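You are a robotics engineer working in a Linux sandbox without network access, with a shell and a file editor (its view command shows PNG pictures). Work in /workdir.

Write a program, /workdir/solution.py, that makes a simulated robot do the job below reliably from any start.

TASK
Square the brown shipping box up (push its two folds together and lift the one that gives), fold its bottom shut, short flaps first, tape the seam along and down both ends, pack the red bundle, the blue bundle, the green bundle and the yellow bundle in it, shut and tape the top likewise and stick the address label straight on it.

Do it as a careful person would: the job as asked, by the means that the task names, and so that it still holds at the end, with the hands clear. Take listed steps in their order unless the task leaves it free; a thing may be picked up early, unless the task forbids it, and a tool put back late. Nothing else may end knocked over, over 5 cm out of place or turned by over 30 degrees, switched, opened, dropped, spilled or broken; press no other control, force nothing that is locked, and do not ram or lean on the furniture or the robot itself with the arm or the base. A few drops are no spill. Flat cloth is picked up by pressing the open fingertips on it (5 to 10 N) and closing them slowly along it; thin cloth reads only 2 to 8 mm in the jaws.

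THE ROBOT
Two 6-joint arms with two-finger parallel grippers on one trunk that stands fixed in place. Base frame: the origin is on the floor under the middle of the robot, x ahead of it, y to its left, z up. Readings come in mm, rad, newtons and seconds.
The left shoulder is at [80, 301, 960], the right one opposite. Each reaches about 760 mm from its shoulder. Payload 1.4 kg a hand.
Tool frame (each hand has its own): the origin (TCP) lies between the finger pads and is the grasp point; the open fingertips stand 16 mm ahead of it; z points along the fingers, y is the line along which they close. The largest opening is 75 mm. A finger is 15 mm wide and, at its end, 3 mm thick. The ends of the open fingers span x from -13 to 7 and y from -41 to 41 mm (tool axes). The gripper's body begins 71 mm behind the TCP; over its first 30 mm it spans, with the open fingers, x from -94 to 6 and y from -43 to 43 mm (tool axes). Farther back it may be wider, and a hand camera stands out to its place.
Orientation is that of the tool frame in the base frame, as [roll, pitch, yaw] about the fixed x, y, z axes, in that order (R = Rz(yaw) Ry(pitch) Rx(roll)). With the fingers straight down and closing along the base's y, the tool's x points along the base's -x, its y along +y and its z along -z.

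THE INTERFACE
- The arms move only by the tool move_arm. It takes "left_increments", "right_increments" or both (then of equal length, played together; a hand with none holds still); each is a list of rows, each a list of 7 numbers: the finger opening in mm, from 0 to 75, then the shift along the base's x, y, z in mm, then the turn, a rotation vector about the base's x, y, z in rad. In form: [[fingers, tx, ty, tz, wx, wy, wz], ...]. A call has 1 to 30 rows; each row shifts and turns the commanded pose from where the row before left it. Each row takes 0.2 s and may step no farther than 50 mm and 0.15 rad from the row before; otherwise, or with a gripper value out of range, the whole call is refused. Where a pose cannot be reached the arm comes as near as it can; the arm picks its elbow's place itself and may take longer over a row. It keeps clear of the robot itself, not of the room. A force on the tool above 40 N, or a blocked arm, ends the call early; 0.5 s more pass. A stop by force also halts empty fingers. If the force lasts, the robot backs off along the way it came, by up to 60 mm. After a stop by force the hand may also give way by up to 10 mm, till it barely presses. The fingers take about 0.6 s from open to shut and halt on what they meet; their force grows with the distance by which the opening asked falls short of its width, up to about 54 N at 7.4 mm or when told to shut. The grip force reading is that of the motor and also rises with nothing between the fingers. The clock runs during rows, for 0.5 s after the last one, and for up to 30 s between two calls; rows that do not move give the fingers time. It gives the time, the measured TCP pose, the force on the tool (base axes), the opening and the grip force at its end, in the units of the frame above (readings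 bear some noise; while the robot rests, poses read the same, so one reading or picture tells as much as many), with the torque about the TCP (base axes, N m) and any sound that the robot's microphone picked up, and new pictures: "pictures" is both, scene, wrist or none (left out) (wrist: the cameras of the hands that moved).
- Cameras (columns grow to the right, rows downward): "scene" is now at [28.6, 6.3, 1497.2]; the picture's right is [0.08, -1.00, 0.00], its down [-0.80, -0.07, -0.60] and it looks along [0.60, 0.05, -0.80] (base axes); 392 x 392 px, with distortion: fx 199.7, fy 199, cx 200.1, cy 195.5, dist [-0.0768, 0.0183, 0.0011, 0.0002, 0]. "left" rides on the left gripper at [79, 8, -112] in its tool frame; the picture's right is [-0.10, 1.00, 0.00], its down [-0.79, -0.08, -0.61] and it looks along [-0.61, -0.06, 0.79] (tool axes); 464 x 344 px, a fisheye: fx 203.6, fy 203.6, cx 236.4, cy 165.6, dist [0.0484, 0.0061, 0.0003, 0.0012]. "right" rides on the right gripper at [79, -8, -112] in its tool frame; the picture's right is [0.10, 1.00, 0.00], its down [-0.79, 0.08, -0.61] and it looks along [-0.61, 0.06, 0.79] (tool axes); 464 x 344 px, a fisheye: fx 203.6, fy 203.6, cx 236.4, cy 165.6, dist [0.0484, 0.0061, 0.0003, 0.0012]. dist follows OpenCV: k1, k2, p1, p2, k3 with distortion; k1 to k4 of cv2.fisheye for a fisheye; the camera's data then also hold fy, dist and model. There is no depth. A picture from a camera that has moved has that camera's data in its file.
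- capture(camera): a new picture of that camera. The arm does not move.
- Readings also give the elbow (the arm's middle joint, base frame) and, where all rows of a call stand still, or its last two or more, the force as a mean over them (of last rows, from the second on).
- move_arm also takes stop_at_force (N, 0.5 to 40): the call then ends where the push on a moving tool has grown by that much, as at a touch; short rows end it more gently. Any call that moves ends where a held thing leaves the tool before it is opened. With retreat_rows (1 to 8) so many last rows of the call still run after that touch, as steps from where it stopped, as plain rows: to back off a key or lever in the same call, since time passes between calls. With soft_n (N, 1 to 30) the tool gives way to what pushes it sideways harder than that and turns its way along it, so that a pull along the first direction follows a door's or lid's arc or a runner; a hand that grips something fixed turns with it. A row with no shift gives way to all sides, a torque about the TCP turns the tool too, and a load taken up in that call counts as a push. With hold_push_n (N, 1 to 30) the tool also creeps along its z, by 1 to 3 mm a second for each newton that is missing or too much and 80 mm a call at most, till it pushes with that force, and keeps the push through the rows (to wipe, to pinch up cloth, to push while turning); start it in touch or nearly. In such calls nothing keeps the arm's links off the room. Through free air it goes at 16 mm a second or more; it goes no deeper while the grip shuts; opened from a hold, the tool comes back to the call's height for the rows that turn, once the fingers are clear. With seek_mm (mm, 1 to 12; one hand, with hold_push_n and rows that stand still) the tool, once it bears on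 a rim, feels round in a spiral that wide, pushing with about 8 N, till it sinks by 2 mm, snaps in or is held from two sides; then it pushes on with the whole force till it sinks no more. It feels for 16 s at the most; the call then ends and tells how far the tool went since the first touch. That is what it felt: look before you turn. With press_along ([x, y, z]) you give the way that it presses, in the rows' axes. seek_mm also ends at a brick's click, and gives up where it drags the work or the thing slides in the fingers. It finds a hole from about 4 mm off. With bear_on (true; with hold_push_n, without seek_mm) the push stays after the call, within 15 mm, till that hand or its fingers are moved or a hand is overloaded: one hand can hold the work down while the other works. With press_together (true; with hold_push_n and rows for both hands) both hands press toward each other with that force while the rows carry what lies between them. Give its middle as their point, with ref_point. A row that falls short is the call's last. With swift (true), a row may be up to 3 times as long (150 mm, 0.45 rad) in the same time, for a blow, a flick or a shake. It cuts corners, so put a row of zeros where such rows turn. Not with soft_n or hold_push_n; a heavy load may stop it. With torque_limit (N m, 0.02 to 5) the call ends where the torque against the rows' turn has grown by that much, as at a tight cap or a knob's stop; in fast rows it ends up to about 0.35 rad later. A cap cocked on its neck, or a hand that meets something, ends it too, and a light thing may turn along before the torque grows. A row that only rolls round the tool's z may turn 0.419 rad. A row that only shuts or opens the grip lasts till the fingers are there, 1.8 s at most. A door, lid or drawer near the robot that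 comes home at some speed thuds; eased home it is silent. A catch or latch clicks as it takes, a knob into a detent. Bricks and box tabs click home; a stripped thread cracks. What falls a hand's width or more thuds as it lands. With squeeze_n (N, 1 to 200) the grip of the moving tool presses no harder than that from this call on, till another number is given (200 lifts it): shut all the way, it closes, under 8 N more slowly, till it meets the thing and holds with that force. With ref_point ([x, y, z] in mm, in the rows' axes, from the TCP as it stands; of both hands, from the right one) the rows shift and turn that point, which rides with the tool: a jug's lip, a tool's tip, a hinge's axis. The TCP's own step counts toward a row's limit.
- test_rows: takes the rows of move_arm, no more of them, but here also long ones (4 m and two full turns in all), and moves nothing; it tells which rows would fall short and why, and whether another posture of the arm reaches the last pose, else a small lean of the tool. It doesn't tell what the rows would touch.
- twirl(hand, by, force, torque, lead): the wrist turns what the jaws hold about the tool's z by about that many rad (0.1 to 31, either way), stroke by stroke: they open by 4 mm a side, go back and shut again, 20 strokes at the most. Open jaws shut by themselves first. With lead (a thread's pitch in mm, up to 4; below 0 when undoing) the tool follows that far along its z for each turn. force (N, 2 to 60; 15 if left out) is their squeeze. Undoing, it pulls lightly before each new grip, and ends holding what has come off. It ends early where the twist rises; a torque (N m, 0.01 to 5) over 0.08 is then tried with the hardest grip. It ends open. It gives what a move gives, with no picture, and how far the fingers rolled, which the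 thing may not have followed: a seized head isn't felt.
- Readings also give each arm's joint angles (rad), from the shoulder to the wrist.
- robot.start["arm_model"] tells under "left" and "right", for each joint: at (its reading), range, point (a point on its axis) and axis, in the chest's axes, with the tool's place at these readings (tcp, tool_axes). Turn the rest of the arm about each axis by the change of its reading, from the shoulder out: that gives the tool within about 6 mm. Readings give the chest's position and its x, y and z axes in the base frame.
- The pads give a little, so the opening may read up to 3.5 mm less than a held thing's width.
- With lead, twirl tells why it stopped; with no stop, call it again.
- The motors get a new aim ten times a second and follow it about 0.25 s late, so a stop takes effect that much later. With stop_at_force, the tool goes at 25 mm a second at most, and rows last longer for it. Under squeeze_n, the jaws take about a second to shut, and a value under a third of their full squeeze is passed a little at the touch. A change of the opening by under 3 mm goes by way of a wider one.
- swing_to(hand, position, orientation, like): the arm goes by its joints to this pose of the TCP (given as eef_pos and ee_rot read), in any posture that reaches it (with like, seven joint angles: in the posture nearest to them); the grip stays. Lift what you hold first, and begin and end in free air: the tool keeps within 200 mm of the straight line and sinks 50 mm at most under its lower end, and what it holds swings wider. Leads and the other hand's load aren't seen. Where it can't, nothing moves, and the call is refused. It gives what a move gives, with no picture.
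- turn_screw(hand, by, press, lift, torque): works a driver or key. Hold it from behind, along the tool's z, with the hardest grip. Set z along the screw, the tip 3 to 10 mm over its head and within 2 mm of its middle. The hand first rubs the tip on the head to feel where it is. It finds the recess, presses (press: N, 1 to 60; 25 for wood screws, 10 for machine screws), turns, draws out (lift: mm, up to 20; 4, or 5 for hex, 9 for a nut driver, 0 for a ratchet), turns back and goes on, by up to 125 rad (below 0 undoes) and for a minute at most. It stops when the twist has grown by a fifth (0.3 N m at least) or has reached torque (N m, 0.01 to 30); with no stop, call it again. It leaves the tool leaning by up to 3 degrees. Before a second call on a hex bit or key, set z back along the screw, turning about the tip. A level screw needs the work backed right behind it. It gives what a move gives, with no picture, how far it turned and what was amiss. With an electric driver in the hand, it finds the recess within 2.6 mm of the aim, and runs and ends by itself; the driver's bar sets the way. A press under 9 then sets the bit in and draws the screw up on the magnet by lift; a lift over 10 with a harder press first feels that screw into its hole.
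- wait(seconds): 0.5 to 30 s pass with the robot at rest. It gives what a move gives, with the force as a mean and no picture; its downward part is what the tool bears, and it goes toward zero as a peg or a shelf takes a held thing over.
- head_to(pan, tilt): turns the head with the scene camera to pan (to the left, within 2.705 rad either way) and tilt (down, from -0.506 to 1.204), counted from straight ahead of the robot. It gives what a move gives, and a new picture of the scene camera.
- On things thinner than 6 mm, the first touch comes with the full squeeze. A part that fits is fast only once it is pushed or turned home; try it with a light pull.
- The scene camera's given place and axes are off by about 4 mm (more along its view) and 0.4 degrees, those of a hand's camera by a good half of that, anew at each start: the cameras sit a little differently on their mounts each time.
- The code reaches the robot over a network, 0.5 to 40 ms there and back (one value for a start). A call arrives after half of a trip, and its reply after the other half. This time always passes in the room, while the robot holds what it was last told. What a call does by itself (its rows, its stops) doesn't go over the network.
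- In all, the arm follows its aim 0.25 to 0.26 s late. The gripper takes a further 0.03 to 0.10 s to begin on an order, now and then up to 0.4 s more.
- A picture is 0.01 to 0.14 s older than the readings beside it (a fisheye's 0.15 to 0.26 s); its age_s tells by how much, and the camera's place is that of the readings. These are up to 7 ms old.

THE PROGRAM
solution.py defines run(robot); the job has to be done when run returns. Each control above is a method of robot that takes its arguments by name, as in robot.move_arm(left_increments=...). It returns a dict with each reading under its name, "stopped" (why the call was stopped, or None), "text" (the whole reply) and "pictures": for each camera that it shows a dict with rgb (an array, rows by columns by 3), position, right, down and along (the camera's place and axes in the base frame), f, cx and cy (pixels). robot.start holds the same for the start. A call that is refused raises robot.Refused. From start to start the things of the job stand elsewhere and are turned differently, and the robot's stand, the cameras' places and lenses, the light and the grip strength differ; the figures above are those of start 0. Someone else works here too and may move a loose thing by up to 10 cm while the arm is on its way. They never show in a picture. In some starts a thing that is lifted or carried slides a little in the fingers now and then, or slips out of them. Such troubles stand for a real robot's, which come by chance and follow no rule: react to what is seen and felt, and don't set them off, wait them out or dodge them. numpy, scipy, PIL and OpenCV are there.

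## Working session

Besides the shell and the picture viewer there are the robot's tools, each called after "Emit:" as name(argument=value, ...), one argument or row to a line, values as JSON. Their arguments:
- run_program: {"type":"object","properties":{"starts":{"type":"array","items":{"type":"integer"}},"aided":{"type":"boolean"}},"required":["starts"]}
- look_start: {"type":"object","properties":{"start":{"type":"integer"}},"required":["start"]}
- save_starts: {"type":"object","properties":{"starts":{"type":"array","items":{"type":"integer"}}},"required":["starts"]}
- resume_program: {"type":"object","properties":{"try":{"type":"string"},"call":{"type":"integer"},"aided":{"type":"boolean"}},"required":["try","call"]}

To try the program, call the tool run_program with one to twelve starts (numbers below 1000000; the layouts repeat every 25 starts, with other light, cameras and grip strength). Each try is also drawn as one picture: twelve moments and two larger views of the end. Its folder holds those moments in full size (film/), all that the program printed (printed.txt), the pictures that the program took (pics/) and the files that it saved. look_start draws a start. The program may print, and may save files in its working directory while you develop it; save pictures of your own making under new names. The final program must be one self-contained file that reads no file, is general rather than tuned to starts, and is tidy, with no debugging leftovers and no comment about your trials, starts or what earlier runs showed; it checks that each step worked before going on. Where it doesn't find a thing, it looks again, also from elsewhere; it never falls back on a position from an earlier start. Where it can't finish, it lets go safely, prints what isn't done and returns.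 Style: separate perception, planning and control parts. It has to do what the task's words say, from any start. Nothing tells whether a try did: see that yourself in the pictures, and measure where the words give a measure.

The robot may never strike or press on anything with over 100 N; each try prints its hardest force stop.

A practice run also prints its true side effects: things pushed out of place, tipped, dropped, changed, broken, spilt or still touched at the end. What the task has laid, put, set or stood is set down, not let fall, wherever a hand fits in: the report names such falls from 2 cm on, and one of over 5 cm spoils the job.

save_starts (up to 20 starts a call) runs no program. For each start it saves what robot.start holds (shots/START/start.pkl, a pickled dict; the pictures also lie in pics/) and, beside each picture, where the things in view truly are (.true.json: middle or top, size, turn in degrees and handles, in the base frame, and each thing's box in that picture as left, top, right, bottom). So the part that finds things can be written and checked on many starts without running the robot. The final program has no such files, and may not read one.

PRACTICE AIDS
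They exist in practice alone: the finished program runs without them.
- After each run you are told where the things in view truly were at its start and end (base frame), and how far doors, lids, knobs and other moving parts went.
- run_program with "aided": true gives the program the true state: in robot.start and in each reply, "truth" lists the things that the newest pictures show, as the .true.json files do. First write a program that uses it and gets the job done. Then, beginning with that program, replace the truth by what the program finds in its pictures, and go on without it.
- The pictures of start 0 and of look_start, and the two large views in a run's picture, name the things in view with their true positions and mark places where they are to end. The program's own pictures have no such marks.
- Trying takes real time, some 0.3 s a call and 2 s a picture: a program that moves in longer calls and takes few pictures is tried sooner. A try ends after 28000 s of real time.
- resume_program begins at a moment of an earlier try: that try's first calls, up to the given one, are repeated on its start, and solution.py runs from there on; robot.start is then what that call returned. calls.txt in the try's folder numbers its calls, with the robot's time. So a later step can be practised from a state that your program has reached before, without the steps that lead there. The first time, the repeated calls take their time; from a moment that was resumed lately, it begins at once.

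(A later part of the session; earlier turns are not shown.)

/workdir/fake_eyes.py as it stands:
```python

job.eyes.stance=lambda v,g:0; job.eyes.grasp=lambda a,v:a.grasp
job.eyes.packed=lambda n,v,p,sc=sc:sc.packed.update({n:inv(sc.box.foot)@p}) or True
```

```bash
cd /workdir && cat src/g0_handling.py; cat src/g1_job.py | head -c 19000
```

```text
# ============================================================================
# Control: looking, grasping and recovering
# ============================================================================
class Handler:
    """What all steps of the job share."""
    GRIPPED = {"gun": (22, (110, 10, 0), 4.0), **{c: (44, (0, 0, 0), 0.8) for c in BUNDLES}}   # width, middle, weight

    def __init__(self, robot):
        self.scene = Scene()
        self.rig, self.eyes = Rig(robot, self.scene), Eyes(self.scene)
        self.arms = self.left, self.right = self.rig.left, self.rig.right
        self.plan = Planner(self.left, self.right, self.scene)

    def attempt(self, step, *args, tries=4):
        """Do a step; if it goes wrong, let go and begin it anew from what is seen."""
        for remaining in reversed(range(tries)):
            try:
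                return step(*args)
            except Trouble as trouble:
                if not remaining:
                    raise
                print(f"Trying again: {trouble}.")
                self.let_go()

    def let_go(self):
        """Stop pushing, back off, and set down whatever is still held."""
        rig = self.rig
        for arm in self.arms:
            if arm.thing and abs(arm.width - self.GRIPPED[arm.thing][0]) > 10:
                arm.carry(None)
            arm.grip = arm.grip if arm.thing else max(arm.grip, min(arm.width + 14, OPEN))
        with suppress(Trouble):
            rig.press({arm: EASE for arm in self.arms}, rest=3)
        with suppress(Trouble):
            rig.move({arm: self.plan.way_out(arm) for arm in self.arms}, step=15)
        for arm in self.arms:
            if arm.thing:
                with suppress(Trouble):
                    self.set_aside(arm)
        with suppress(Trouble):
            self.park(*(arm for arm in self.arms if not arm.thing))

    def park(self, *arms):
        self.rig.travel({arm: self.plan.parked(arm) for arm in arms})

    def views(self, *arms, show_held=False):
        return [self.rig.view(camera, show_held) for camera in ("scene", *(arm.name for arm in arms))]

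    def locate(self, name, *arms):
        """Find a thing with the scene camera and these arms' cameras; if need be, look again from elsewhere."""
        if self.eyes.find(name, self.views(*arms)):
            return True
        self.park(*(arm for arm in self.arms if arm.idle))
        for pan in (0.0, 0.4, -0.4):
            self.rig.turn_head(pan)
            found = self.eyes.find(name, self.views())
            if found:
                break
        self.rig.turn_head(0.0)
        if not found:
            raise Trouble(f"the {NAMES[name]} isn't to be seen")
        return False

    def approach(self, name, planning, *args):
        """Bring the hands close to a thing, and look again from there: it may have been moved meanwhile."""
        self.locate(name)
        for _ in range(4):
            plan, before = planning(*args), self.scene.frame(name)
            goals = {arm: self.plan.parked(arm) for arm in self.arms if arm.idle}
            for touch in plan.touches:
                goals[touch.arm], touch.arm.grip = touch.at(before, 1), touch.width
            self.rig.travel(goals)
            if self.locate(name, *plan.arms) and np.less(gap(before, self.scene.frame(name)), (18, 0.12)).all():
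                plan = planning(*args) if name == "box" else plan
                self.reach(plan, self.scene.frame(name), 1)
                self.rig.settle(*plan.arms)
                return plan
        raise Trouble(f"the {NAMES[name]} doesn't stay where it was seen")

    def reach(self, plan, frame, off=0.0, step=15, **options):
        self.rig.move({t.arm: t.at(frame, off) for t in plan.touches}, step, **options)

    def follow(self, plan, step=15):
        self.rig.move({t.arm: [t.at(frame) for frame in plan.way] for t in plan.touches}, step, rest=2)

    def pick(self, name, planning, *args):
        plan = self.approach(name, planning, *args)
        (touch,), (arm,), frame = plan.touches, plan.arms, self.scene.frame(name)
        self.reach(plan, frame, rest=1)
        self.rig.settle(arm, within=3)
        self.rig.jaws({arm: SHUT}, rows=5)
        width, middle, weight = self.GRIPPED[name]
        if abs(arm.width - width) > 6:
            raise Trouble(f"the jaws shut to {arm.width:.0f} mm on the {NAMES[name]}")
        del self.scene.places[name]
        arm.carry(name, touch.local, (middle, weight))
        self.rig.move({arm: [shifted(touch.at(frame), EZ * 20), touch.at(frame, 1)]}, 15)
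        return plan

    def check_grasp(self, arm):
        grasp = self.eyes.grasp(arm, self.views(arm, show_held=True))
        if np.greater(gap(grasp, arm.grasp), (4, 0.03)).any():
            arm.carry(arm.thing, grasp, self.GRIPPED[arm.thing][1:])

    def put(self, arm, place):
        name = arm.thing
        touch = Touch(arm, arm.grasp, arm.width + 16)
        self.rig.travel({arm: touch.at(place, 1)})
        self.rig.settle(arm)
        self.rig.move({arm: [shifted(touch.at(place), EZ * 20), shifted(touch.at(place), -EZ)]}, 12, rest=1)
        self.release(arm, touch.width)
        self.scene.put(name, place)
        self.rig.move({arm: touch.at(place, 1)}, 20)

    def release(self, arm, width):
        arm.carry(None)
        self.rig.press({arm: EASE})
        self.rig.jaws({arm: width})

    def set_aside(self, arm):
        grasp = [(0, Touch(arm, arm.grasp, arm.width + 16))]
        places = self.plan.free_places(arm.thing, self.plan.work_zone())
        places += [(place, cost + 40) for place, cost in self.plan.free_places(arm.thing, [])]
        self.put(arm, self.plan.move(arm.thing, places, grasp).way[0])

    def shift(self, name, zone, for_use=False):
        """Take a bundle or the gun out of the zone, or at least nearer."""
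        self.locate(name)
        if name == "gun" or self.plan.grasps(name):
            plan = self.pick(name, lambda: self.plan.move(name, self.plan.free_places(name, zone, for_use)))
            self.put(plan.arms[0], plan.way[0])
        else:
            self.drag(name, self.approach(name, self.plan.rake, name, zone), 5)

    def clear(self, zone, names):
        """Make room: move these things out of the zone."""
        for _ in range(12):
            view = self.views()
            blocking = [n for n in names if self.eyes.find(n, view) and self.plan.in_the_way(n, zone)]
            if not blocking:
                return
            for name in blocking:
                with suppress(NoRoom):
                    self.shift(name, zone)
                    self.park(*self.arms)
                    break
            else:
                return

    def drag(self, name, plan, newtons):
        """Press on a thing and slide it over the table."""
        frame = self.scene.frame(name)
        self.reach(plan, frame, step=12)
        for arm in plan.arms:
            arm.push_point = NAIL
        self.rig.press({arm: -EZ * newtons for arm in plan.arms}, rest=2)
        ahead = {t.arm: (t.at(plan.way[-1]) - t.at(frame))[:3, 3] for t in plan.touches}
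        self.rig.press({arm: newtons * (0.3 * way / max(np.linalg.norm(way), 20) - EZ) for arm, way in ahead.items()}, rest=0)
        self.follow(plan, 12)
        self.rig.press({arm: -EZ * newtons for arm in plan.arms})
        self.rig.press({arm: EASE for arm in plan.arms})
        self.scene.put(name, plan.way[-1])
        self.rig.move({t.arm: [shifted(t.arm.goal, EZ * 15), t.at(plan.way[-1], 1)] for t in plan.touches}, 15)


# ============================================================================
# Control: the steps of the job
# ============================================================================
class Job(Handler):
    def __init__(self, robot):
        super().__init__(robot)
        self.loose, self.gun_home = ["gun", *BUNDLES], None

    def steps(self):
        def shutting(end):
            return [(f"folding the {end}'s short flaps", self.fold_short_flaps),
                    (f"folding the {end}'s long flaps", self.fold_long_flaps),
                    (f"taping the {end}", self.tape)]

        return [("looking the table over", self.survey),
                ("making room", self.make_room),
                ("squaring the box up", self.square),
                ("standing the box bottom up", self.stand_up),
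                *shutting("bottom"),
                ("putting the tape gun aside", self.put_gun_aside),
                ("turning the box over", self.turn_over),
                *((f"packing the {NAMES[name]}", self.pack, name) for name in BUNDLES),
                *shutting("top"),
                ("putting the tape gun back", self.put_gun_back),
                ("sticking the label on", self.label)]

    def survey(self):
        """Find everything, and calibrate the arms on the flat box and the instruction card."""
        rig, scene = self.rig, self.scene
        self.park(*self.arms)
        rig.turn_head(0.0)
        views = self.views()
        self.eyes.survey(views[0])
        for name in NAMES:
            if not self.eyes.find(name, views):
                self.locate(name)
        for goals in self.plan.vantage_points():
            with suppress(NoRoom):
                rig.travel(goals)
                views += [rig.view(hand) for hand in HANDS]
        self.park(*self.arms)
        calibration = Calibration(rig.arms, views, scene.box.foot, scene.places["leaflet"])
        if np.median(calibration.agreement) < 0.6 or calibration.agreement[0] < 0.5:
            raise Trouble("the cameras' views of the box don't agree")
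        rig.adopt(calibration)
        foot, scene.places["leaflet"] = calibration.things(calibration.values)
        scene.put("box", foot)
        views = self.views()
        scene.places["table"] = find_table(views[0])
        for name in NAMES:
            self.eyes.find(name, views)
        self.gun_home = scene.frame("gun")

    def make_room(self):
        """Clear the things from around the flat box, and slide it to where both hands reach it well."""
        self.locate("box")
        foot = self.plan.squaring_place()
        self.clear(self.plan.work_zone() + self.plan.squaring_zone(foot), self.loose)
        for _ in range(3):
            if np.less(gap(self.scene.box.foot, foot), (16, 0.07)).all():
                return
            self.drag("box", self.approach("box", self.plan.slide, foot), 7)
            self.locate("box", *self.arms)
        raise Trouble("the flat box doesn't slide")

    def square(self):
        """Push the folds together, lift the right one, and bend the walls past square so that they stay there."""
        rig, left, right = self.rig, self.left, self.right
        plan = self.approach("box", self.plan.squaring)
        flat = self.scene.box
        left.push_point, right.push_point = TIP, FOLD_FINGER - 8 * EZ

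        def lift(shear, newtons=0.0, down=0.0, up=0.0):
            return flat.foot @ fold_lift(shear, up), flat.foot[:3, :3] @ (0, newtons, -down)

        def hold(newtons):
            return flat.foot @ FOLD_STOP, flat.foot[:3, :3] @ (0, -newtons, -1 - newtons / 12)

        self.reach(plan, flat.foot, 0.15, rest=1)
        rig.settle(left, right)
        self.reach(plan, flat.foot, step=8)
        for newtons in (28, 33):
            for stage, step in (([(2, 0), (2, newtons)], 5), ([(14, newtons)], 6), ([(22, 18), (32, 9), (45, 4)], 8)):
                rig.move({left: [hold(n) for _, n in stage], right: [lift(*s) for s in stage]}, step, rest=3)
            if self.eyes.shear(self.views(), [flat.raised(a) for a in (10, 40)]) > 27:
                break
            rig.move({right: [lift(a, 4) for a in (30, 15, 2)]}, 12)
        else:
            raise Trouble("the box doesn't open")
        rig.move({left: hold(2), right: [lift(a, 2) for a in range(54, 100, 9)] + [lift(100, 1, 3)]}, 12)
        rig.move({left: [(left.goal, EASE), flat.foot @ shifted(FOLD_STOP, (-10, 45, 50)),
                         flat.foot @ shifted(FOLD_STOP, (-60, 190, 150))]}, 25)
        rig.move({right: [lift(a, 1, 2) for a in range(105, 136, 5)]}, 12)
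        rig.wait(4)
        rig.move({right: [lift(a, up=up) for a, up in zip(range(130, 79, -10), (8, 12, 12, 15, 26, 45))]}, 10)
        rig.move({right: shifted(right.goal, (-50, -120, 20))})
        self.eyes.shear(self.views(), [flat.raised(85)])

    def stand_up(self):
        self.clear(self.plan.work_zone() + self.plan.turning_zone(self.scene.box.foot), self.loose)
        self.tip(90, self.plan.feet(10))

    def turn_over(self):
        """Two quarter turns bring the taped bottom down."""
        feet = self.plan.feet(0)
        self.clear(self.plan.work_zone() + self.plan.turning_zone(feet[0][0]), self.loose)
        while self.scene.box.lower != Carton.SHUT:
            self.tip(0 if abs(self.scene.box.yaw) > 10 else 90, feet)

    def tip(self, angle, feet):
        """Squeeze the box between the hands, turn it and set it down."""
        plan = self.approach("box", self.plan.turn, angle, feet)
        before = self.scene.box
        self.reach(plan, before.foot, step=7)
        for arm in self.arms:
            arm.push_point = NAIL
        for way in ([before.foot], plan.way):
            self.rig.move({t.arm: [(t.at(frame), -7 * t.arm.side * frame[:3, 1]) for frame in way]
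                           for t in plan.touches}, 15, rest=2)
        self.rig.press({arm: EASE for arm in self.arms}, rest=2)
        self.scene.box = plan.result
        self.reach(plan, plan.way[-1], 1)
        if angle and self.eyes.stance(self.views(*self.arms), [plan.result, before.changed(foot=feet[0][0])]):
            raise Trouble("the box didn't turn with the hands")

    def fold(self, plan, pair, angles, newtons, step=12, rest=2):
        """Take each hand with its flap through a row of angles, pushing so hard at each."""
        box = self.scene.box
        self.rig.move({arm: [(box.foot @ folding(box, k, a, *manner), -n * (box.foot @ box.flap(k, a))[:3, 0])
                             for a, n in zip(*rows)]
                       for arm, k, manner, *rows in zip(self.arms, pair, plan.result, angles, newtons)}, step, rest=rest)

    def flap_angle(self, arm, k):
        """How far a flap is folded in, going by the fingertips on it."""
        out, _, up = apply(inv(self.scene.box.foot @ self.scene.box.flap(k, 0)) @ arm.pose, NAIL)
        return deg(math.atan2(-out, up))

    def fold_short_flaps(self):
        """Crease the short flaps, and tuck a long flap over them while the right hand keeps its flap down."""
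        self.locate("box")
        across = self.plan.feet(-80)[0][0]
        if np.greater(gap(self.scene.box.foot, across), (40, 0.2)).any():
            self.swing(across)
        pair, limit, firmly = (1, 0), (103 if self.scene.packed else 152), (7 if self.scene.packed else 3.5)
        plan = self.approach("box", self.plan.flaps, pair, (-8, -8), (152, limit))
        self.left.push_point = self.right.push_point = NAIL
        angles = np.arange(2, 153, 10)
        newtons = np.interp(angles, (0, 55), (0, 3.5))
        self.fold(plan, pair, (angles, np.minimum(angles, limit)), (newtons, np.where(angles > limit, firmly, newtons)))
        self.rig.wait(4)
        reached = [self.flap_angle(arm, k) for arm, k in zip(self.arms, pair)]
        angles = np.arange(140, 50, -12)
        self.fold(plan, pair, (angles, np.clip(angles, 100, limit)), (0 * angles, 0 * angles + firmly / 2), 15, 0)
        self.scene.box = self.scene.box.changed(upper=(88, 88, 0, 0))
        if reached[0] < 132 or reached[1] < 88:
            raise Trouble(f"the short flaps folded only to {reached[0]:.0f} and {reached[1]:.0f} degrees")
        self.swing(self.plan.feet(-25)[0][0], tuck=60)

    def swing(self, foot, tuck=0):
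        """Pinch the left long flap, fold it in if asked, and turn the box by it."""
        rig, left, right = self.rig, self.left, self.right
        plan = self.approach("box", self.plan.pinch, foot, tuck)
        box = self.scene.box
        self.reach(plan, box.foot, rest=1)
        rig.jaws({left: SHUT}, rows=4)
        if not 1 < left.width < 8:
            raise Trouble(f"the jaws shut to {left.width:.0f} mm on the long flap")
        rig.move({left: plan.way[1:5]}, 12, rest=1)
        if not right.idle:
            rig.move({right: [(right.goal, EASE), shifted(right.goal, box.foot[:3, :3] @ (20, -10, 40)),
                              shifted(right.goal, box.foot[:3, :3] @ (150, -10, 50))]}, 20)
        rig.move({left: plan.way[5:]}, 20, rest=2)
        self.scene.box = plan.result
        rig.jaws({left: 34})
        rig.move({left: left.goal @ pose(EZ * -55)})

    def fold_long_flaps(self):
        pair, rests = (2, 3), self.scene.box.upper[2:]
        plan = self.approach("box", self.plan.flaps, pair, [rest - 8 for rest in rests], (90, 90))
        self.left.push_point = self.right.push_point = NAIL
        self.fold(plan, pair, [np.linspace(rest, 90, 10) for rest in rests], [np.linspace(0, 7, 10)] * 2)
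        self.rig.wait(4)
        reached = min(self.flap_angle(arm, k) for arm, k in zip(self.arms, pair))
        self.fold(plan, pair, [range(80, 20, -10)] * 2, [(2, 1, 0, 0, 0, 0)] * 2, 15, 0)
        self.scene.box = self.scene.box.changed(upper=(88, 88, 0.6 * reached, 0.6 * reached))
        if reached < 78:
            raise Trouble(f"the long flaps folded only to {reached:.0f} degrees")

    def take_gun(self):
        """Take the gun the way round that taping needs; turn it on the table first if that is out of reach."""
        for zone in (self.plan.work_zone(), []):
            with suppress(NoRoom):
                return self.pick("gun", self.plan.take_gun)
            with suppress(NoRoom):
                self.shift("gun", zone, for_use=True)
        return self.pick("gun", self.plan.take_gun)

    def hold_down(self, plan, newtons):
        self.left.push_point = NAIL
        touch, foot = plan.touches[0], self.scene.box.foot
        ajar = self.scene.box.upper != Carton.SHUT
        self.rig.move({self.left: [touch.at(foot, 0.65), (touch.at(foot, 0.35), -EZ * 6 * ajar),
                                   (touch.at(foot), -EZ * 10 * ajar), (touch.at(foot), -EZ * newtons)]}, 8, rest=2)
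        self.scene.box = self.scene.box.changed(upper=Carton.SHUT)

    def roll(self, *stops, step=7):
        """Take the roller through stops (along the seam, height, tilt, push along, push down); tell what was heard."""
        box, arm = self.scene.box, self.right
        self.rig.heard, arm.push_point = "", apply(inv(arm.grasp), ROLLER)
        self.rig.move({arm: [(box.foot @ rolling(box, *stop) @ arm.grasp, -ahead * box.foot[:3, 0] - down * EZ)
                             for *stop, ahead, down in stops]}, step, rest=2)
        return self.rig.heard

    def tape(self):
        """Lay one strip up the far end, along the seam and down the near end."""
        rig, left, right = self.rig, self.left, self.right
        self.locate("box")
        if np.greater(gap(self.scene.box.foot, self.plan.feet(-25)[0][0]), (30, 0.15)).any():
            self.swing(self.plan.feet(-25)[0][0])
        self.take_gun()
        rig.travel({right: self.scene.box.foot @ shifted(rolling(self.scene.box, -170, 20, 80), (0, -60, 0)) @ right.grasp})
        self.hold_down(self.approach("box", self.plan.hold), 15)
        self.locate("box", left)
        self.check_grasp(right)
        self.roll((-165, 10, 85, 0, 0), (-160, -57, 85, 0, 0), step=20)
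        rig.settle(right)
        for push in (4.5, 6, 7.5):
            self.roll((-136, -57, 85, 0, 0), (-136, -57, 85, push, 0))
            if "rip" in self.roll((-136, -4, 85, push, 0)):
                break
            self.roll((-150, -4, 85, 0, 0), (-150, -57, 85, 0, 0))
        else:
            raise Trouble("the tape doesn't take hold on the box's end")
        self.roll((-138, 0, 85, 0, 0), (-140, 30, 70, 0, 0), (-110, 32, 58, 0, 0), step=12)
        self.roll((-110, 12, 55, 0, 0), (-110, 12, 55, 0, 5), (-55, 12, 55, 0, 5))
        beside = self.plan.hold(beside=True)
        rig.move({left: [(left.goal, EASE), shifted(left.goal, EZ * 30), beside.touches[0].at(self.scene.box.foot, 1)]}, 20)
        self.hold_down(beside, 17)
        self.roll((110, 12, 42, 0, 5), (120, 14, 40, 0, 2), (135, 14, 40, 0, 0), (155, 10, 40, 0, 0), (150, -14, 40, 0, 0))
        self.roll((136, -14, 40, 0, 0), (136, -14, 40, -5, 0))
        self.roll((136, -60, 40, -5, 0), (136, -60, 40, 0, 0))
        rig.heard = ""
        rig.move({right: self.plan.parting()}, 15)
        parted = "snap" in rig.heard
        rig.move({left: [(left.goal, EASE), shifted(left.goal, (0, 30, 50))]}, 20)

    def put_gun_aside(self):
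        if self.right.thing:
            self.park(self.left)
            self.set_aside(self.right)

    def put_gun_back(self):
        self.put_gun_aside()
        self.locate("box")
        if not self.plan.gun_returns(self.gun_home):
            self.tip(0, self.plan.feet(0, aside=70))
        plan = self.pick("gun", lambda: self.plan.move("gun", self.plan.gun_returns(self.gun_home)))
        self.put(self.right, plan.way[0])
        self.locate("gun", self.right)
        if np.greater(gap(self.scene.frame("gun"), self.gun_home), (40, 0.2)).any():
            raise Trouble("the tape gun isn't back in its place")

    def pack(self, name):
        rig, arm = self.rig, self.left
        self.park(*self.arms)
        self.locate("box")
        place = self.plan.packing_place()
        if np.greater(gap(self.scene.box.foot, place), (35, 0.2)).any():
            self.swing(place)
        for _ in range(5):
            with suppress(NoRoom):
                self.pick(name, self.plan.take_for_packing, name)
                break
            self.shift(name, [], for_use=True)
        else:
            raise Trouble(f"the {NAMES[name]} can't be taken so that it fits into the box")
        rig.travel({arm: self.scene.box.foot @ choose(self.plan.lowering(arm.grasp), "lower the bundle")[0]})
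        self.check_grasp(arm)
        self.locate("box", arm)
        way = [self.scene.box.foot @ T for T in choose(self.plan.lowering(arm.grasp), "lower the bundle")]
        rig.move({arm: way[0]})
        rig.settle(arm)
        rig.move({arm: way[1:-1]}, 20, rest=1)
        rig.settle(arm, rounds=1)
        rig.move({arm: shifted(way[-1], -EZ)}, 10, rest=2)
        place = arm.pose @ inv(arm.grasp)
        self.release(arm, arm.width + 10)
        rig.move({arm: way[-2::-1]}, 20, rest=1)
        if not self.eyes.packed(name, [rig.view(arm.name)], pose(place[:3, 3], rz(bearing(place[:3, 0])))):
            raise Trouble(f"the {NAMES[name]} doesn't show in the box")
        self.loose.remove(name)

    def label(self):
        """Peel the label off, lay its far end on the lid, hold it there while the jaws slide off, and press it on."""
        rig, left, right = self.rig, self.left, self.right
        self.park(*self.arms)
        self.locate("box")
        try:
            self.plan.take_label()
        except NoRoom:
            self.tip(0, self.plan.feet(5))
        plan = self.approach("feeder", self.plan.take_label)
        touch, feeder = plan.touches[0], self.scene.frame("feeder")
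        self.reach(plan, feeder, step=8, rest=1)
        rig.settle(right)
        rig.jaws({right: SHUT}, rows=5)
        rig.move({right: [feeder @ shifted(touch.local, way) for way in ((0, 0, 8), (0, 0, 50), (0, 0, 110))]}, 7)
        box = self.scene.box
        rig.travel({right: box.foot @ laying(box, 100) @ plan.result, left: self.plan.smoothing(30, 110).at(box.foot, 2)})
        self.locate("box", left)
        box = self.scene.box
        rig.move({right: box.foot @ laying(box, 85) @ plan.result})
        rig.settle(right)
        rig.move({right: [box.foot @ laying(box, h) @ plan.result for h in (60, 45, 30, 15)]}, 5, rest=2)
        self.smooth(30, lift=False)
        rig.jaws({right: 8}, rows=4)
        back = -unit(right.goal[:3, 2] * (1, 1, 0))
        rig.move({right: shifted(right.goal, 48 * back)}, 4, rest=1)
        rig.move({right: shifted(right.goal, 20 * back + 50 * EZ)}, 12)
        self.park(right)
        for x in (0, -32):
            self.smooth(x)
        rig.move({left: [(left.goal, EASE), shifted(left.goal, EZ * 50)]}, 15)
        self.park(left)

    def smooth(self, x, lift=True):
        arm, touch, foot = self.left, self.plan.smoothing(x), self.scene.box.foot
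        arm.grip, arm.push_point = touch.width, NAIL
        self.rig.move({arm: [(arm.goal, EASE), shifted(arm.goal, EZ * 25 * lift), touch.at(foot, 1)]}, 15)
        self.rig.move({arm: [touch.at(foot), (touch.at(foot), -9 * EZ)]}, 6, rest=4)


def run(robot):
    job = Job(robot)
    steps = job.steps()
    for k, (_, step, *args) in enumerate(steps):
        try:
            job.attempt(step, *args)
        except (Trouble, robot.Refused) as trouble:
            job.let_go()
            print(f"Giving up: {trouble}. Not done: {'; '.join(s[0] for s in steps[k:])}.")
            return
    print("The box is packed, taped and labelled.")
```

```bash
cd /workdir && cat ed.py mk.py exp/j.py exp/harness.py outs.sh; cat exp/k1.py
```

```text
import glob
def path(f): return glob.glob('/workdir/src/'+f+'*')[0] if '/' not in f else '/workdir/'+f
def sub(f,*pairs):
    s=open(path(f)).read()
    for a,b in zip(pairs[::2],pairs[1::2]):
        assert a in s,(f,a); s=s.replace(a,b,1)
    open(path(f),'w').write(s)
def span(f,a,b,new):
    """replace from a up to (not including) b"""
    s=open(path(f)).read(); i=s.index(a); j=s.index(b,i+1) if b else len(s); open(path(f),'w').write(s[:i]+new+s[j:])
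def method(f,name,new):
    """replace a def (any indentation)"""
    import re
    s=open(path(f)).read(); m=re.search(r'^( *)def '+name+r'\(',s,re.M); e=re.compile(r'\n+(?= {0,%d}\S)|\n*\Z'%len(m[1])).search(s,m.end())
    open(path(f),'w').write(s[:m.start()]+new.strip('\n')+s[e.start():])
# usage: mk.py exp/file.py [try call]   -> builds solution.py (dev build)
import sys,glob,pickle,base64
src=''.join(open(f).read() for f in sorted(glob.glob('/workdir/src/*.py')))
st,n0='',0
if len(sys.argv)>2:
    d=sorted(glob.glob(f'/workdir/runs/{sys.argv[2]}*'))[0]; n0=int(sys.argv[3])
    st=base64.b64encode([r for r in pickle.load(open(d+'/log.pkl','rb')) if r['n']==n0][0]['state']).decode()
s=src+open('/workdir/exp/model.py').read()+f'N0={n0}\nSTATE={st!r}\n'+open('/workdir/exp/harness.py').read()+open(sys.argv[1]).read()
compile(s,'solution.py','exec'); open('/workdir/solution.py','w').write(s)
_sh=Eyes.shear
def _s(e,*a):
    r=_sh(e,*a); print(f'[{PROXY.n}] shear {r:.0f}',angles()); return r
Eyes.shear=_s
def main(P):
    jobrun(P,after=lambda job,k:k>1 and snap(str(k)))

# ---- development harness (never part of the final program) ----
import pickle, sys, traceback, base64, time as _time
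np.set_printoptions(precision=1, suppress=True, linewidth=170)
class Proxy:
    def __init__(s,robot):
        s._r=robot; s.start=dict(robot.start); s.start.setdefault('arm_model',MODEL); s.Refused=robot.Refused; s.log=[]; s.truth={}; s.n=N0; s.rig=None; s.job=None; s._keep(robot.start,'start',{})
    def _keep(s,r,name,kw):
        s.seen={}
        for t in r.get('truth',[]) or []: s.seen[t['name'].replace('brown shipping box','').strip() or 'box']=t
        s.truth.update(s.seen); s.log.append(dict(r,call=name,kw=kw,n=s.n,real=_time.time()))
    def state(s):
        if s.rig is None: return None
        st={h:{k:v for k,v in a.__dict__.items() if k!='chain'} for h,a in s.rig.arms.items()}; st['head']=s.rig.head_mount; st['scene']=s.rig.scene.__dict__
        if s.job is not None: st['eyes']={k:v for k,v in s.job.eyes.__dict__.items() if k not in('rig','scene')}
        st['job']={k:v for k,v in s.job.__dict__.items() if k not in('rig','left','right','robot','scene','eyes','plan','arms')} if s.job is not None else {}
        return pickle.dumps(_plain(st))
    def mark(s):
        if 'state' not in s.log[-1]: s.log[-1]['state']=s.state()
    def __getattr__(s,name):
        f=getattr(s._r,name)
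        def g(**kw):
            s.mark(); s.n+=1
            r=f(**kw); s._keep(r,name,kw)
            if r.get('stopped'): print(f'  [{s.n}] STOP',r['stopped'])
            for l in r['text'].split('\n'):
                if not l.startswith(('left_','right_','time','chest','head','left joints allow','right joints allow','pictures','truth','camera')) and l.strip() and name!='capture': print(f'  [{s.n}] !',l[:200])
            return r
        return g
def _plain(x):
    if isinstance(x,dict): return {k:_plain(v) for k,v in x.items()}
    if isinstance(x,(list,tuple)): return type(x)(_plain(v) for v in x)
    if type(x).__name__ in globals() and hasattr(x,'__dict__'): return {'__class':type(x).__name__,**_plain(x.__dict__)}
    return x
def _rich(x):
    if isinstance(x,dict):
        d={k:_rich(v) for k,v in x.items() if k!='__class'}
        if '__class' not in x: return d
        c=globals()[x['__class']]; o=c.__new__(c); o.__dict__.update(d); return o
    if isinstance(x,(list,tuple)): return type(x)(_rich(v) for v in x)
    return x
CAL={0:dict(left=([-.49,-.55,.11,1.71,-.85,-5.49],[8.5,-3.8,1.5]),right=([.06,-.25,.41,-.21,.59,2.06],[-1,.6,2.5])),
     2:dict(left=([-.47,-.08,-.59,-3.37,-.81,-1.26],[-14.7,0,6.9]),right=([.18,-.34,0,-3.26,1.57,-1.94],[-12.7,3.7,6.2])),
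     6:dict(left=([.17,-.42,.82,1.95,.43,-.94],[13.6,.2,3.6]),right=([-.17,-.12,-.74,1.98,-.4,-.58],[7.8,2,2.5]))}
def devrig(P,cal=None,job=None):
    g=job.rig if job else Rig(P,Scene()); P.rig=g; P.job=job
    if cal is not None:
        for h,a in g.arms.items(): a.offsets=np.radians(CAL[cal][h][0]); a.shift=vec(*CAL[cal][h][1])
    if STATE:
        st=_rich(pickle.loads(base64.b64decode(STATE)))
        for h,a in g.arms.items(): a.__dict__.update(st[h])
        g.head_mount=st['head']; g.scene.__dict__.update(st.get('scene',{}))
        if job: job.__dict__.update(st['job']); job.eyes.__dict__.update(st.get('eyes',{}))
    return g
def snap(tag='',*cams):
    P=PROXY; seen={}
    for c in cams or ('scene',):
        P.capture(camera=c); P.log[-1]['tag']=tag; seen.update(P.seen)
    out=[]
    for k,t in sorted(seen.items()):
        if 'now' in t: out.append(''.join(w[0] for w in k.replace('back','k').split())+'=%.0f'%t['now'])
        elif k=='box': out.append(f"box{t['centre']} yaw{t['yaw']} tilt{t['tilt']}")
    print(f'[{P.n}] t={P.rig.reply["time"]} {tag}:',' '.join(out))
def true_blocks(T=None):
    T=T or PROXY.truth; out={'table':Block(pose((650,0,720)),(900,1500,40))}
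    for k,t in T.items():
        if 'bundle' in k or k=='label feeder': out[k]=Block(pose(t['centre'],rz(t['yaw'])),t['size'])
        elif 'flap' in k:
            d=unit(np.subtract(t['centre'],t['pivot'])); out[k]=Block(pose(t['centre'],aim(d,t['axis'])),(164 if k[0] in 'lr' else 234,4,86))
        elif 'wall' in k:
            d=unit(np.subtract(t['centre'],t['pivot'])); out[k]=Block(pose(t['centre'],aim(d,t['axis'])),(101,4,170 if k[0] in 'lr' else 240))
        elif k=='blue tape gun' and t['centre'][2]<775:
            G=pose(t['handles'][0],rz(t['yaw'])); out['roll']=Block(G@pose((129,27,0)),(100,100,58)); out['handle']=Block(G,(122,22,32))
    return out
def near(limit=6):
    for h,a in PROXY.rig.arms.items():
        loc=hand_outline(round(a.width)); pts=apply(a.pose,loc)
        o=[f'{k}:{d.min():.0f}@{loc[d.argmin()].round()}' for k,b in true_blocks().items() for d in [b.distance(pts)] if d.min()<limit]
        if o: print('   near',h,*o)
def where(tag=''):
    g=PROXY.rig
    print(f'[{PROXY.n}] {tag}',*[f"| {h[0]} {a.pose[:3,3]} e{a.pose[:3,3]-a.goal[:3,3]} r{rotvec(a.pose[:3,:3]@a.goal[:3,:3].T)*57.3} F{a.force} w{a.width}" for h,a in g.arms.items()])
_row=Arm.row
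def _marked(a,*q): PROXY.mark(); return _row(a,*q)
Arm.row=_marked
def run(robot):
    global PROXY
    P=PROXY=Proxy(robot); old=sys.stdout; sys.stdout=open('out.txt','w',buffering=1); t0=_time.time()
    try: main(P)
    except BaseException: traceback.print_exc(file=sys.stdout)
    finally:
        P.mark(); print('END call',P.n,'real',round(_time.time()-t0),'cpu',round(_time.process_time()))
        for r in P.log:
            r['pictures']={c:dict(p,rgb=cv2.imencode('.jpg',p['rgb'],[1,96,cv2.IMWRITE_JPEG_SAMPLING_FACTOR,cv2.IMWRITE_JPEG_SAMPLING_FACTOR_444])[1]) for c,p in (r.get('pictures') or {}).items()}
        pickle.dump(P.log,open('log.pkl','wb')); sys.stdout=old
def boxpose():
    T=PROXY.truth; f=vec(*T['box']['centre']); k=vec(*T['back wall']['centre'])
    return (f+k)/2, wrap(T['box']['yaw'],180)
ROL=vec(235,-30,0)
def gun(c,s,a,h,th):
    u=-s*math.cos(rad(th))-EZ*math.sin(rad(th)); v=-s*math.sin(rad(th))+EZ*math.cos(rad(th))
    return placed(c+s*a+EZ*h,np.column_stack([u,v,np.cross(u,v)]),ROL)
def gunpose(P):
    t=P.truth['blue tape gun']; print('   gun',{k:t[k] for k in('centre','yaw','tilt','handles','foot_top_z')})
def tell(name):
    t=PROXY.seen.get(name) or dict(PROXY.truth[name],stale=1); print('   ',name,*[f'{k}={t[k]}' for k in('centre','size','yaw','tilt','foot_top_z','stale') if k in t])
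def true_frame(name):
    T=PROXY.seen
    if name+' bundle' in T: t=T[name+' bundle']; return pose(t['centre'],rz(t['yaw']+180))
    if name=='gun' and 'blue tape gun' in T: t=T['blue tape gun']; return placed(t['centre'],rz(t['yaw']),(87,19,0))
    if name=='feeder' and 'address label' in T: t=T['address label']; return pose(t['centre'],rz(t['yaw']+90))
    if name=='box':
        for a,b in(('box','back wall'),('left wall','right wall')):
            if a in T and b in T: return pose((vec(*T[a]['centre'])+T[b]['centre'])/2,rz(PROXY.truth['box']['yaw']))
def angles():
    return ' '.join(''.join(w[0] for w in k.replace('back','k').split()[:2])+'%.0f'%t['now'] for k,t in sorted(PROXY.seen.items()) if 'now' in t and abs(t['now'])>2 and k not in('back wall','right wall'))+(' tilt%d'%PROXY.seen['box']['tilt'] if 'box' in PROXY.seen else '')
_find=Eyes.find
def _found(e,name,views,*a,**k):
    b=e.scene.frame(name) if e.scene.knows(name) else None
    ok=_find(e,name,views,*a,**k); T=true_frame(name); s=''
    if ok:
        A=e.scene.frame(name)
        if b is not None and name!='box' and gap(A,b)[0]<3 and len(views)==1: return ok
        s=f'{A[:2,3].round().astype(int)} {bearing(A[:3,0]):.0f}'+('' if b is None else f' moved{gap(A,b)[0]:.0f}')
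        if T is not None: s+=f' err{np.r_[(A-T)[:2,3],wrap(bearing(A[:3,0])-bearing(T[:3,0]),90 if name=="box" else 360)].round().astype(int)}'
    if VERBOSE or not ok: print(f'[{PROXY.n}] see{len(views)} {name}',s or 'NOT FOUND',angles() if name=='box' else '')
    return ok
Eyes.find=_found; VERBOSE=False
def jobrun(P,first=0,last=99,after=None):
    global VERBOSE
    job=Job(P); devrig(P,job=job)
    for k,(what,step,*args) in enumerate(job.steps()):
        if first<=k<=last:
            VERBOSE=k>0; print(f'== {k} {what} [{P.n}] t={job.rig.reply["time"]:.0f}'); job.attempt(step,*args,tries=TRIES)
            if after: after(job,k)
    return job
TRIES=1
cd /workdir; n=${1:-$(ls runs | tail -1 | cut -c1-3)}; for d in runs/$n*; do echo "## $d"; sed 's/  */ /g; s/\[ /[/g; s/ \]/]/g' $d/out.txt | grep -v '^ [~^]*$\|stops so far\|in run$\|in main$\|in jobrun$\|in attempt$\|try: main\|jobrun(\|VERBOSE\|return step' | tail -${2:-60} | cut -c1-200; done
def main(P):
    job=Job(P); g=devrig(P,job=job); R=g.right; box=job.scene.box
    at=lambda *s:(box.foot@rolling(box,*s)@R.grasp,EASE)
    def w(t): print(t,R.pose[:3,3],'e',(R.pose-R.goal)[:3,3],'lag',np.round(gap(R.told,R.chain.forward(R.q)[0]),2)*(1,100),R.force,np.array(P.log[-1]['kw']['right_increments'])[:,1:4].sum(0))
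    for s in [(-138,0,85),(-140,30,80),(-140,40,70),(-130,50,66),(-120,60,62),(-110,70,58),(-100,70,55),(-100,70,55),(-100,70,55),(-100,70,55),(-120,70,62),(-120,70,62),(-140,70,70)]:
        try: g.move({R:at(*s)},12,rest=2); w(s)
        except Trouble as e: w(str(s)+' stopped')
```

```bash
cd /workdir && cat dev.py fake.py trace.py
```

```text
import sys, pickle, json, glob, os
os.environ['OMP_NUM_THREADS']=os.environ['OPENBLAS_NUM_THREADS']='1'
exec(open('/workdir/src/a_geom.py').read())
np.set_printoptions(precision=2, suppress=True, linewidth=170)
def start(i): return pickle.load(open(f'/workdir/shots/{i}/start.pkl','rb'))
def truth0(i):
    T={}
    for c in ['scene','left','right']:
        for t in json.load(open(f'/workdir/shots/{i}/pics/000_{c}.true.json'))['things']: T[t['name']]=t
    return T
def chains(i=0):
    s=start(i); return {h:Chain(s['arm_model'][h],np.array(s['chest position'])) for h in('left','right')}
def save(name,rgb,f=1):
    if f!=1: rgb=cv2.resize(rgb,None,fx=f,fy=f,interpolation=cv2.INTER_CUBIC)
    cv2.imwrite(f'/workdir/tmp/{name}.png',np.ascontiguousarray(rgb[...,::-1]) if rgb.ndim==3 else rgb)
def grid(ims,n):
    ims=list(ims); h=max(i.shape[0] for i in ims); w=max(i.shape[1] for i in ims)
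    ims=[np.pad(i if i.ndim==3 else np.dstack([i]*3),((0,h-i.shape[0]),(0,w-i.shape[1]),(0,0))) for i in ims]
    while len(ims)%n: ims.append(np.zeros_like(ims[0]))
    return np.vstack([np.hstack(ims[r:r+n]) for r in range(0,len(ims),n)])
def ortho(v,x0,x1,y0,y1,z,res=1.0,step=50):
    X,Y=np.meshgrid(np.arange(x1,x0,-res),np.arange(y1,y0,-res),indexing='ij')
    im=v.sample(np.dstack([X,Y,X*0+z])).copy(); o=im.copy()
    for x in range(int(np.ceil(x0/step))*step,int(x1),step):
        r=int((x1-x)/res); cv2.line(o,(0,r),(im.shape[1],r),(0,255,255))
    for y in range(int(np.ceil(y0/step))*step,int(y1),step):
        c=int((y1-y)/res); cv2.line(o,(c,0),(c,im.shape[0]),(0,255,255))
    im=cv2.addWeighted(im,.8,o,.2,0)
    for x in range(int(np.ceil(x0/step))*step,int(x1),step): cv2.putText(im,str(x),(2,int((x1-x)/res)+4),0,.35,(255,255,0))
    for y in range(int(np.ceil(y0/step))*step,int(y1),step): cv2.putText(im,str(y),(int((y1-y)/res)-14,10),0,.35,(255,255,0))
    return im
for _f in sorted(glob.glob('/workdir/src/*.py'))[1:]: exec(compile(open(_f).read(),_f,'exec'))
def rundir(name=None): return sorted(glob.glob(f'/workdir/runs/{name or ""}*'))[-1]
def load(name=None):
    L=pickle.load(open(rundir(name)+'/log.pkl','rb'))
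    for r in L:
        for p in (r.get('pictures') or {}).values():
            if p['rgb'].ndim<3: p['rgb']=cv2.imdecode(p['rgb'],1)
    return L
def arms(i=0):
    s=start(i); return [Arm(h,s['arm_model'][h],s) for h in HANDS]
def truths(L):
    T={}
    for r in L:
        for t in r.get('truth') or []: T[t['name'].replace('brown shipping box','').strip() or 'box']=t
    return T
def true_places(T):
    P={}
    for k,t in T.items():
        if 'bundle' in k: P[k.split()[0]]=pose(t['centre'],rz(t['yaw']))
        if k=='blue tape gun': P['gun']=placed(t['centre'],rz(t['yaw']),(87,19,0))
        if k=='address label': P['feeder']=pose(t['centre'],rz(t['yaw']+90))
    return P
def true_flat(T):
    t=T['back wall']; d=np.subtract(T['left wall']['centre'],t['pivot']); yaw=bearing(d)
    return Carton(pose(vec(*t['pivot'][:2],740)+rz(yaw)@vec(205,0,0),rz(yaw-90)),Carton.LYING,2.)
class Replay:
    def __init__(s,L): s.start=dict(L[0]); s.start.setdefault('arm_model',start(0)['arm_model']); s.r=None
    def capture(s,camera): return s.r
def replay(L): return Rig(Replay(L),Scene())
def viewof(g,r,cam): g.robot.r=r; return g.view(cam)
def off(A,B,per=360): return np.r_[(A-B)[:2,3],wrap(bearing(A[:3,0])-bearing(B[:3,0]),per)].round(1)
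def layout(i):
    """Scene of saved start i from the truth (table and leaflet from cache)."""
    S=Scene(); f=f'/workdir/tmp/layout{i}.pkl'
    if not os.path.exists(f):
        L=load(f'037_start{i}') if i in(0,1,2,3,5,7,8,9) else [start(i)]
        v=viewof(replay(L),([r for r in L if r.get('tag')=='scene'] or L)[0],'scene'); E=Eyes(S); E.survey(v)
        if len(L)==1: S.places['table']=pose((*{4:(210,50),6:(260,-50),10:(260,50),11:(260,-50),12:(260,-50),13:(260,100),14:(260,100)}[i],TABLE))
        for n in NAMES: E.find(n,[v])
        S.places.update({k:v@pose(R=rz(180*(k in BUNDLES))) for k,v in true_places(truth0(i)).items()}); pickle.dump((S.places,S.box.foot),open(f,'wb'))
    S.places,foot=pickle.load(open(f,'rb')); S.put('box',foot); S.places.setdefault('gun',pose((450,-330,769),rz(8))); return S
RGB=dict(brown=(190,150,100),white=(255,255,255),red=(220,0,0),blue=(0,80,220),green=(0,160,0),yellow=(220,200,0),orange=(230,120,0),dark=(50,50,50))
def topview(S,tag='',k=.3,extra=(),dots=()):
    im=np.full((int(850*k),int(1400*k),3),90,np.uint8)
    px=lambda p:np.c_[(750-p[:,1])*k,(950-p[:,0])*k].round().astype(np.int32)
    for b in S.blocks()+list(extra):
        h=cv2.convexHull(px(b.corners()))
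        if b.colour or b.half[1]>600: cv2.fillConvexPoly(im,h,RGB.get(b.colour,(160,160,160)))
        if b.colour in(None,'brown'): cv2.polylines(im,[h],True,(0,0,0))
    for x in range(200,900,100):
        for y in range(-600,701,100): cv2.circle(im,tuple(px(np.array([[x,y]]))[0]),1 if y else 2,(0,255,255),-1)
    for s in(1,-1):
        for r in(480,640): cv2.circle(im,tuple(px(np.array([[60,300*s]]))[0]),int(r*k),(120,120,200))
    for d in dots:
        for u in px(d): cv2.circle(im,tuple(u),0,(255,0,255),-1)
    cv2.putText(im,str(tag),(4,14),0,.5,(255,255,0)); return im
def culprit(sw,scene):
    pts,rad_=sw.arm.outline(sw.track,sw.width,sw.held); out=[]
    for n,bl in [(n,scene.only(n)) for n in (*scene.places,'box',*scene.packed)]+[('body',BODY)]:
        d=np.min([b.distance(pts[:,3:])-rad_[3:] for b in bl],0); k,j=np.unravel_index(d.argmin(),d.shape); j+=3
        if d.min()<12: out.append(f"{n}:{d.min():.0f}@{k}/"+(f'limb{j}' if j<15 else str(apply(inv(sw.arm.pose_at(sw.track[k])),pts[k,j]).round().astype(int))))
    ua=np.array([cdist(p[15:],p[:6]).min() for p in pts])-45
    m=np.degrees(np.minimum(sw.track-sw.arm.chain.lo,sw.arm.chain.hi-sw.track)); k,j=np.unravel_index(m.argmin(),m.shape)
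    return f'slack j{j+1}:{m.min():.0f}@{k} '+' '.join(out)+(f' self:{ua.min():.0f}@{ua.argmin()}' if ua.min()<12 else '')
# planning check with an ideal robot and ideal eyes: fake.py LAYOUTS...
exec(open('/workdir/dev.py').read())
import time,traceback
class Fake:
    Refused=RuntimeError
    def __init__(f): s=f.start=start(0); f.r=dict(s); f.C=chains(); f.m={h:np.array(s[h+'_joint angles'])[Chain.USED] for h in HANDS}; f.t=0
    def wait(f,seconds): f.t+=seconds; return f.r
    def head_to(f,**k): return f.r
    def move_arm(f,**k):
        for h,a in f.rig.arms.items():
            f.r[h+'_joint angles']=list(np.insert(a.aimed,2,0)); w=a.grip; S=f.rig.scene
            if w==0:
                n=a.thing or min(S.places,key=lambda n:gap(S.places[n],a.goal)[0])
                w=Handler.GRIPPED[n][0] if n in Handler.GRIPPED and (a.thing or gap(S.places[n],a.goal)[0]<70) else 2.6
            f.r[h+'_grip_width']=w
        f.t+=.5+.2*max(len(k.get(h+'_increments',[])) for h in HANDS); f.r.update(text='',stopped=None,heard='rip snap'); return f.r
def jitter(S,seed):
    R=np.random.default_rng(seed)
    for n in NAMES:
        old=S.frame(n)
        for _ in range(30):
            d=R.uniform(-1,1,3)*((45,45,90) if n in BUNDLES else (25,25,8)); S.put(n,nudged(old,*d))
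            P=apply(S.frame(n),footprint(S.parts(n)))
            if clearance(P,0,S.blocks(n,'table'))>12 and (S.only('table')[0].distance(P*(1,1,0)+(0,0,735))<0).all() and np.hypot(*(S.frame(n)[:2,3]-(60,300 if n in BUNDLES else -300)))<700: break
        else: S.put(n,old)
def rich(x):
    if isinstance(x,dict):
        d={k:rich(v) for k,v in x.items() if k!='__class'}
        if '__class' not in x: return d
        c=globals()[x['__class']]; o=c.__new__(c); o.__dict__.update(d); return o
    return type(x)(rich(v) for v in x) if isinstance(x,(list,tuple)) else x
def restore(job,run,call):
    L=[r for r in load(run) if r['n']<=call]; st=rich(pickle.loads(L[-1]['state']))
    for a in job.arms: a.__dict__.update(st[a.name])
    job.rig.head_mount=st['head']; job.scene.__dict__.update(st['scene']); job.__dict__.update(st['job']); return L
def go(i,seed=0,show=None,at=None):
    S=layout(i); f=Fake(); job=Job(f); f.rig=job.rig
    if seed: jitter(S,seed*100+i)
    job.scene.__dict__.update(S.__dict__); job.gun_home=S.places['gun']; sc=job.scene
    R=np.random.default_rng(i+seed*100)
    for a in job.arms: a.offsets=np.radians([.4,.4,.6,2.5,1,3])*R.normal(size=6); a.shift=R.normal(size=3)*(8,3,3)
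    job.views=lambda *a,**k:[]; job.eyes.find=lambda n,v,*a,**k:sc.knows(n); log=[]
    def shear(v,g): sc.box=g[-1].raised(90) if g[-1].shear>60 else g[-1]; return sc.box.shear
    job.eyes.shear=shear; exec(open('/workdir/fake_eyes.py').read(),globals(),locals())
    for m in('pick','drag'):
        def w(n,*a,_f=getattr(job,m),_m=m,**k): r=_f(n,*a,**k); log.append(_m[0]+':'+n[:3]); return r
        setattr(job,m,w)
    play=job.rig.play; warn={}
    def checked(tracks,*a,**k):
        st=[x for x in traceback.extract_stack() if 'src/' in x.filename]; n=max(map(len,tracks.values()))
        if st[-1].name!='travel':
            Q={a:np.array([tracks[a][min(i,len(tracks[a])-1)][0] if a in tracks else a.aimed for i in range(n)])[::-3] for a in job.arms}
            w={'apart':arms_apart(job.left,Q[job.left],job.right,Q[job.right]).min()}
            for a in tracks:
                p,r=a.outline(Q[a]); w[a.name[0]+'slack']=deg(a.chain.slack(Q[a]).min())-1; w[a.name[0]+'body']=arm_clearance(a,Q[a],[]).min()-5
                for nm in sc.places:
                    if nm!='table' and gap(sc.places[nm],a.goal)[0]>110: w[a.name[0]+nm]=clearance(p,r,sc.only(nm)).min()
            g=[x for x in st if 'src/g' in x.filename]; g=[x for x in g if 'g1' in x.filename][-1:]+g[-1:]
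            for key,v in w.items():
                if v<0: key=f'{g[0].name}{g[0].lineno}.{g[1].name}:{key}'; warn[key]=min(warn.get(key,0),round(v))
        return play(tracks,*a,**k) if False else play(tracks,**k)
    job.rig.play=checked
    job.rig.view=lambda *a,**k:None
    job.park(*job.arms); t0=time.process_time(); res='ok'; ims=[topview(sc,f'{i}/{seed}')]
    first,last=int(os.environ.get('FROM',1)),int(os.environ.get('TO',99)); ck=lambda k:f'/workdir/tmp/ck/{i}_{seed}_{k}.pkl'
    while first>1 and not os.path.exists(ck(first)): first-=1
    if first>1:
        A,s,j,f.r,f.t=pickle.load(open(ck(first),'rb')); sc.__dict__.update(s); job.__dict__.update(j)
        for a,d in zip(job.arms,A): a.__dict__.update(d)
    if at: restore(job,at[0],int(at[1])); first=int(at[2]); i=at[0]; f.move_arm()
    for k,(what,step,*args) in enumerate(job.steps()):
        if first<=k<=last:
            pickle.dump(([a.__dict__ for a in job.arms],sc.__dict__,{k:v for k,v in job.__dict__.items() if not callable(v) and k not in('rig','left','right','scene','eyes','plan','arms')},{k:v for k,v in f.r.items() if k!='pictures'},f.t),open(ck(k),'wb'))
            try: step(*args)
            except Trouble as e:
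                res=f'FAIL {k} {what}: {e} @'+'<'.join(x.name+str(x.lineno) for x in traceback.extract_tb(e.__traceback__)[:0:-1] if 'src/g' in x.filename)+f' box{sc.box.foot[:2,3].round()} {sc.box.yaw:.0f}'
                if 'room or reach' in str(e) and os.environ.get('WHY'):
                    for opts in FAILED[-int(os.environ['WHY']):]:
                        rank=sorted(((min(min(s.reach(),s.room()) for s in sw),n) for n,(_,_,sw) in enumerate(opts[:300])),reverse=True)
                        for v,n in rank[:2]:
                            m,s=min(enumerate(opts[n][2]),key=lambda s:min(s[1].reach(),s[1].room())); res+=f'\n    {s.arm.name} opt{n} sweep{m} {v:.0f} '+culprit(s,sc)
                    res+='\n   '
                if 'free way' in str(e):
                    arm,a,b,o,op=ROUTES[-1]
                    for q in(a,b): res+=f'\n    {arm.name} {arm.pose_at(q)[:3,3].round()} q{np.degrees(q).round()} '+culprit(Sweep(arm,[arm.pose_at(q)],None,[],None),sc)+(f' apart {arms_apart(arm,q[None],o,op[None])}' if o else '')
                break
            if show==k: ims.append(topview(sc,what))
    print(f'{i}/{seed}',res,*log,warn or '',f't={f.t:.0f} cpu={time.process_time()-t0:.0f}',flush=True)
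    if res!='ok': ims.append(topview(sc,'FAIL',dots=[a.outline(a.aimed)[0] for a in job.arms]))
    return job,(ims if len(ims)>1 else [])
FAILED=[]; _bf=best_few; os.makedirs('/workdir/tmp/ck',exist_ok=True)
_rt=route; ROUTES=[]
def route(arm,a,b,blocks,other=None,op=None):
    r=_rt(arm,a,b,blocks,other,op)
    if r is None: ROUTES.append((arm,a,b,other,op))
    return r
def best_few(o,*a):
    o=list(o); r=_bf(o,*a)
    if not r: FAILED.append(o); del FAILED[:-10]
    return r
def one(a): return go(0,at=a.split(':'))[1] if ':' in a else go(*map(int,a.split('/')),show=int(os.environ.get('SHOW',-1)))[1]
if __name__=='__main__':
    import multiprocessing as mp
    ims=sum(mp.Pool(2).map(one,sys.argv[1:],1),[])
    if ims: save('a',grid(ims[-16:],4),.85)
# trace.py RUN A B : hand poses, errors and forces per call
exec(open('/workdir/dev.py').read())
L=pickle.load(open(rundir(sys.argv[1])+'/log.pkl','rb')); A=arms(); I=lambda v:'('+' '.join('%.0f'%x for x in v)+')'
for r in L:
    if int(sys.argv[2])<=r['n']<=int(sys.argv[3]) and r['call'] in('move_arm','wait') and r.get('state'):
        st=pickle.loads(r['state']); o=[]
        for a in A:
            if a.name+'_increments' in r['kw'] or r['call']=='wait':
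                a.__dict__.update({k:v for k,v in st[a.name].items() if k!='held'}); a.read(r)
                o.append(f"{a.name[0]}{I(a.pose[:3,3])} e{I((a.pose-a.goal)[:3,3])} r{I(rotvec(a.pose[:3,:3]@a.goal[:3,:3].T)*57.3)} P{I(a.pushing)} F{I(a.force)} w{a.width:.0f}"+(f' q{I(np.degrees(a.q))}' if len(sys.argv)>4 else ''))
        print(r['n'],f"t{r['time']:.0f}",*o,r.get('heard') or '')
```

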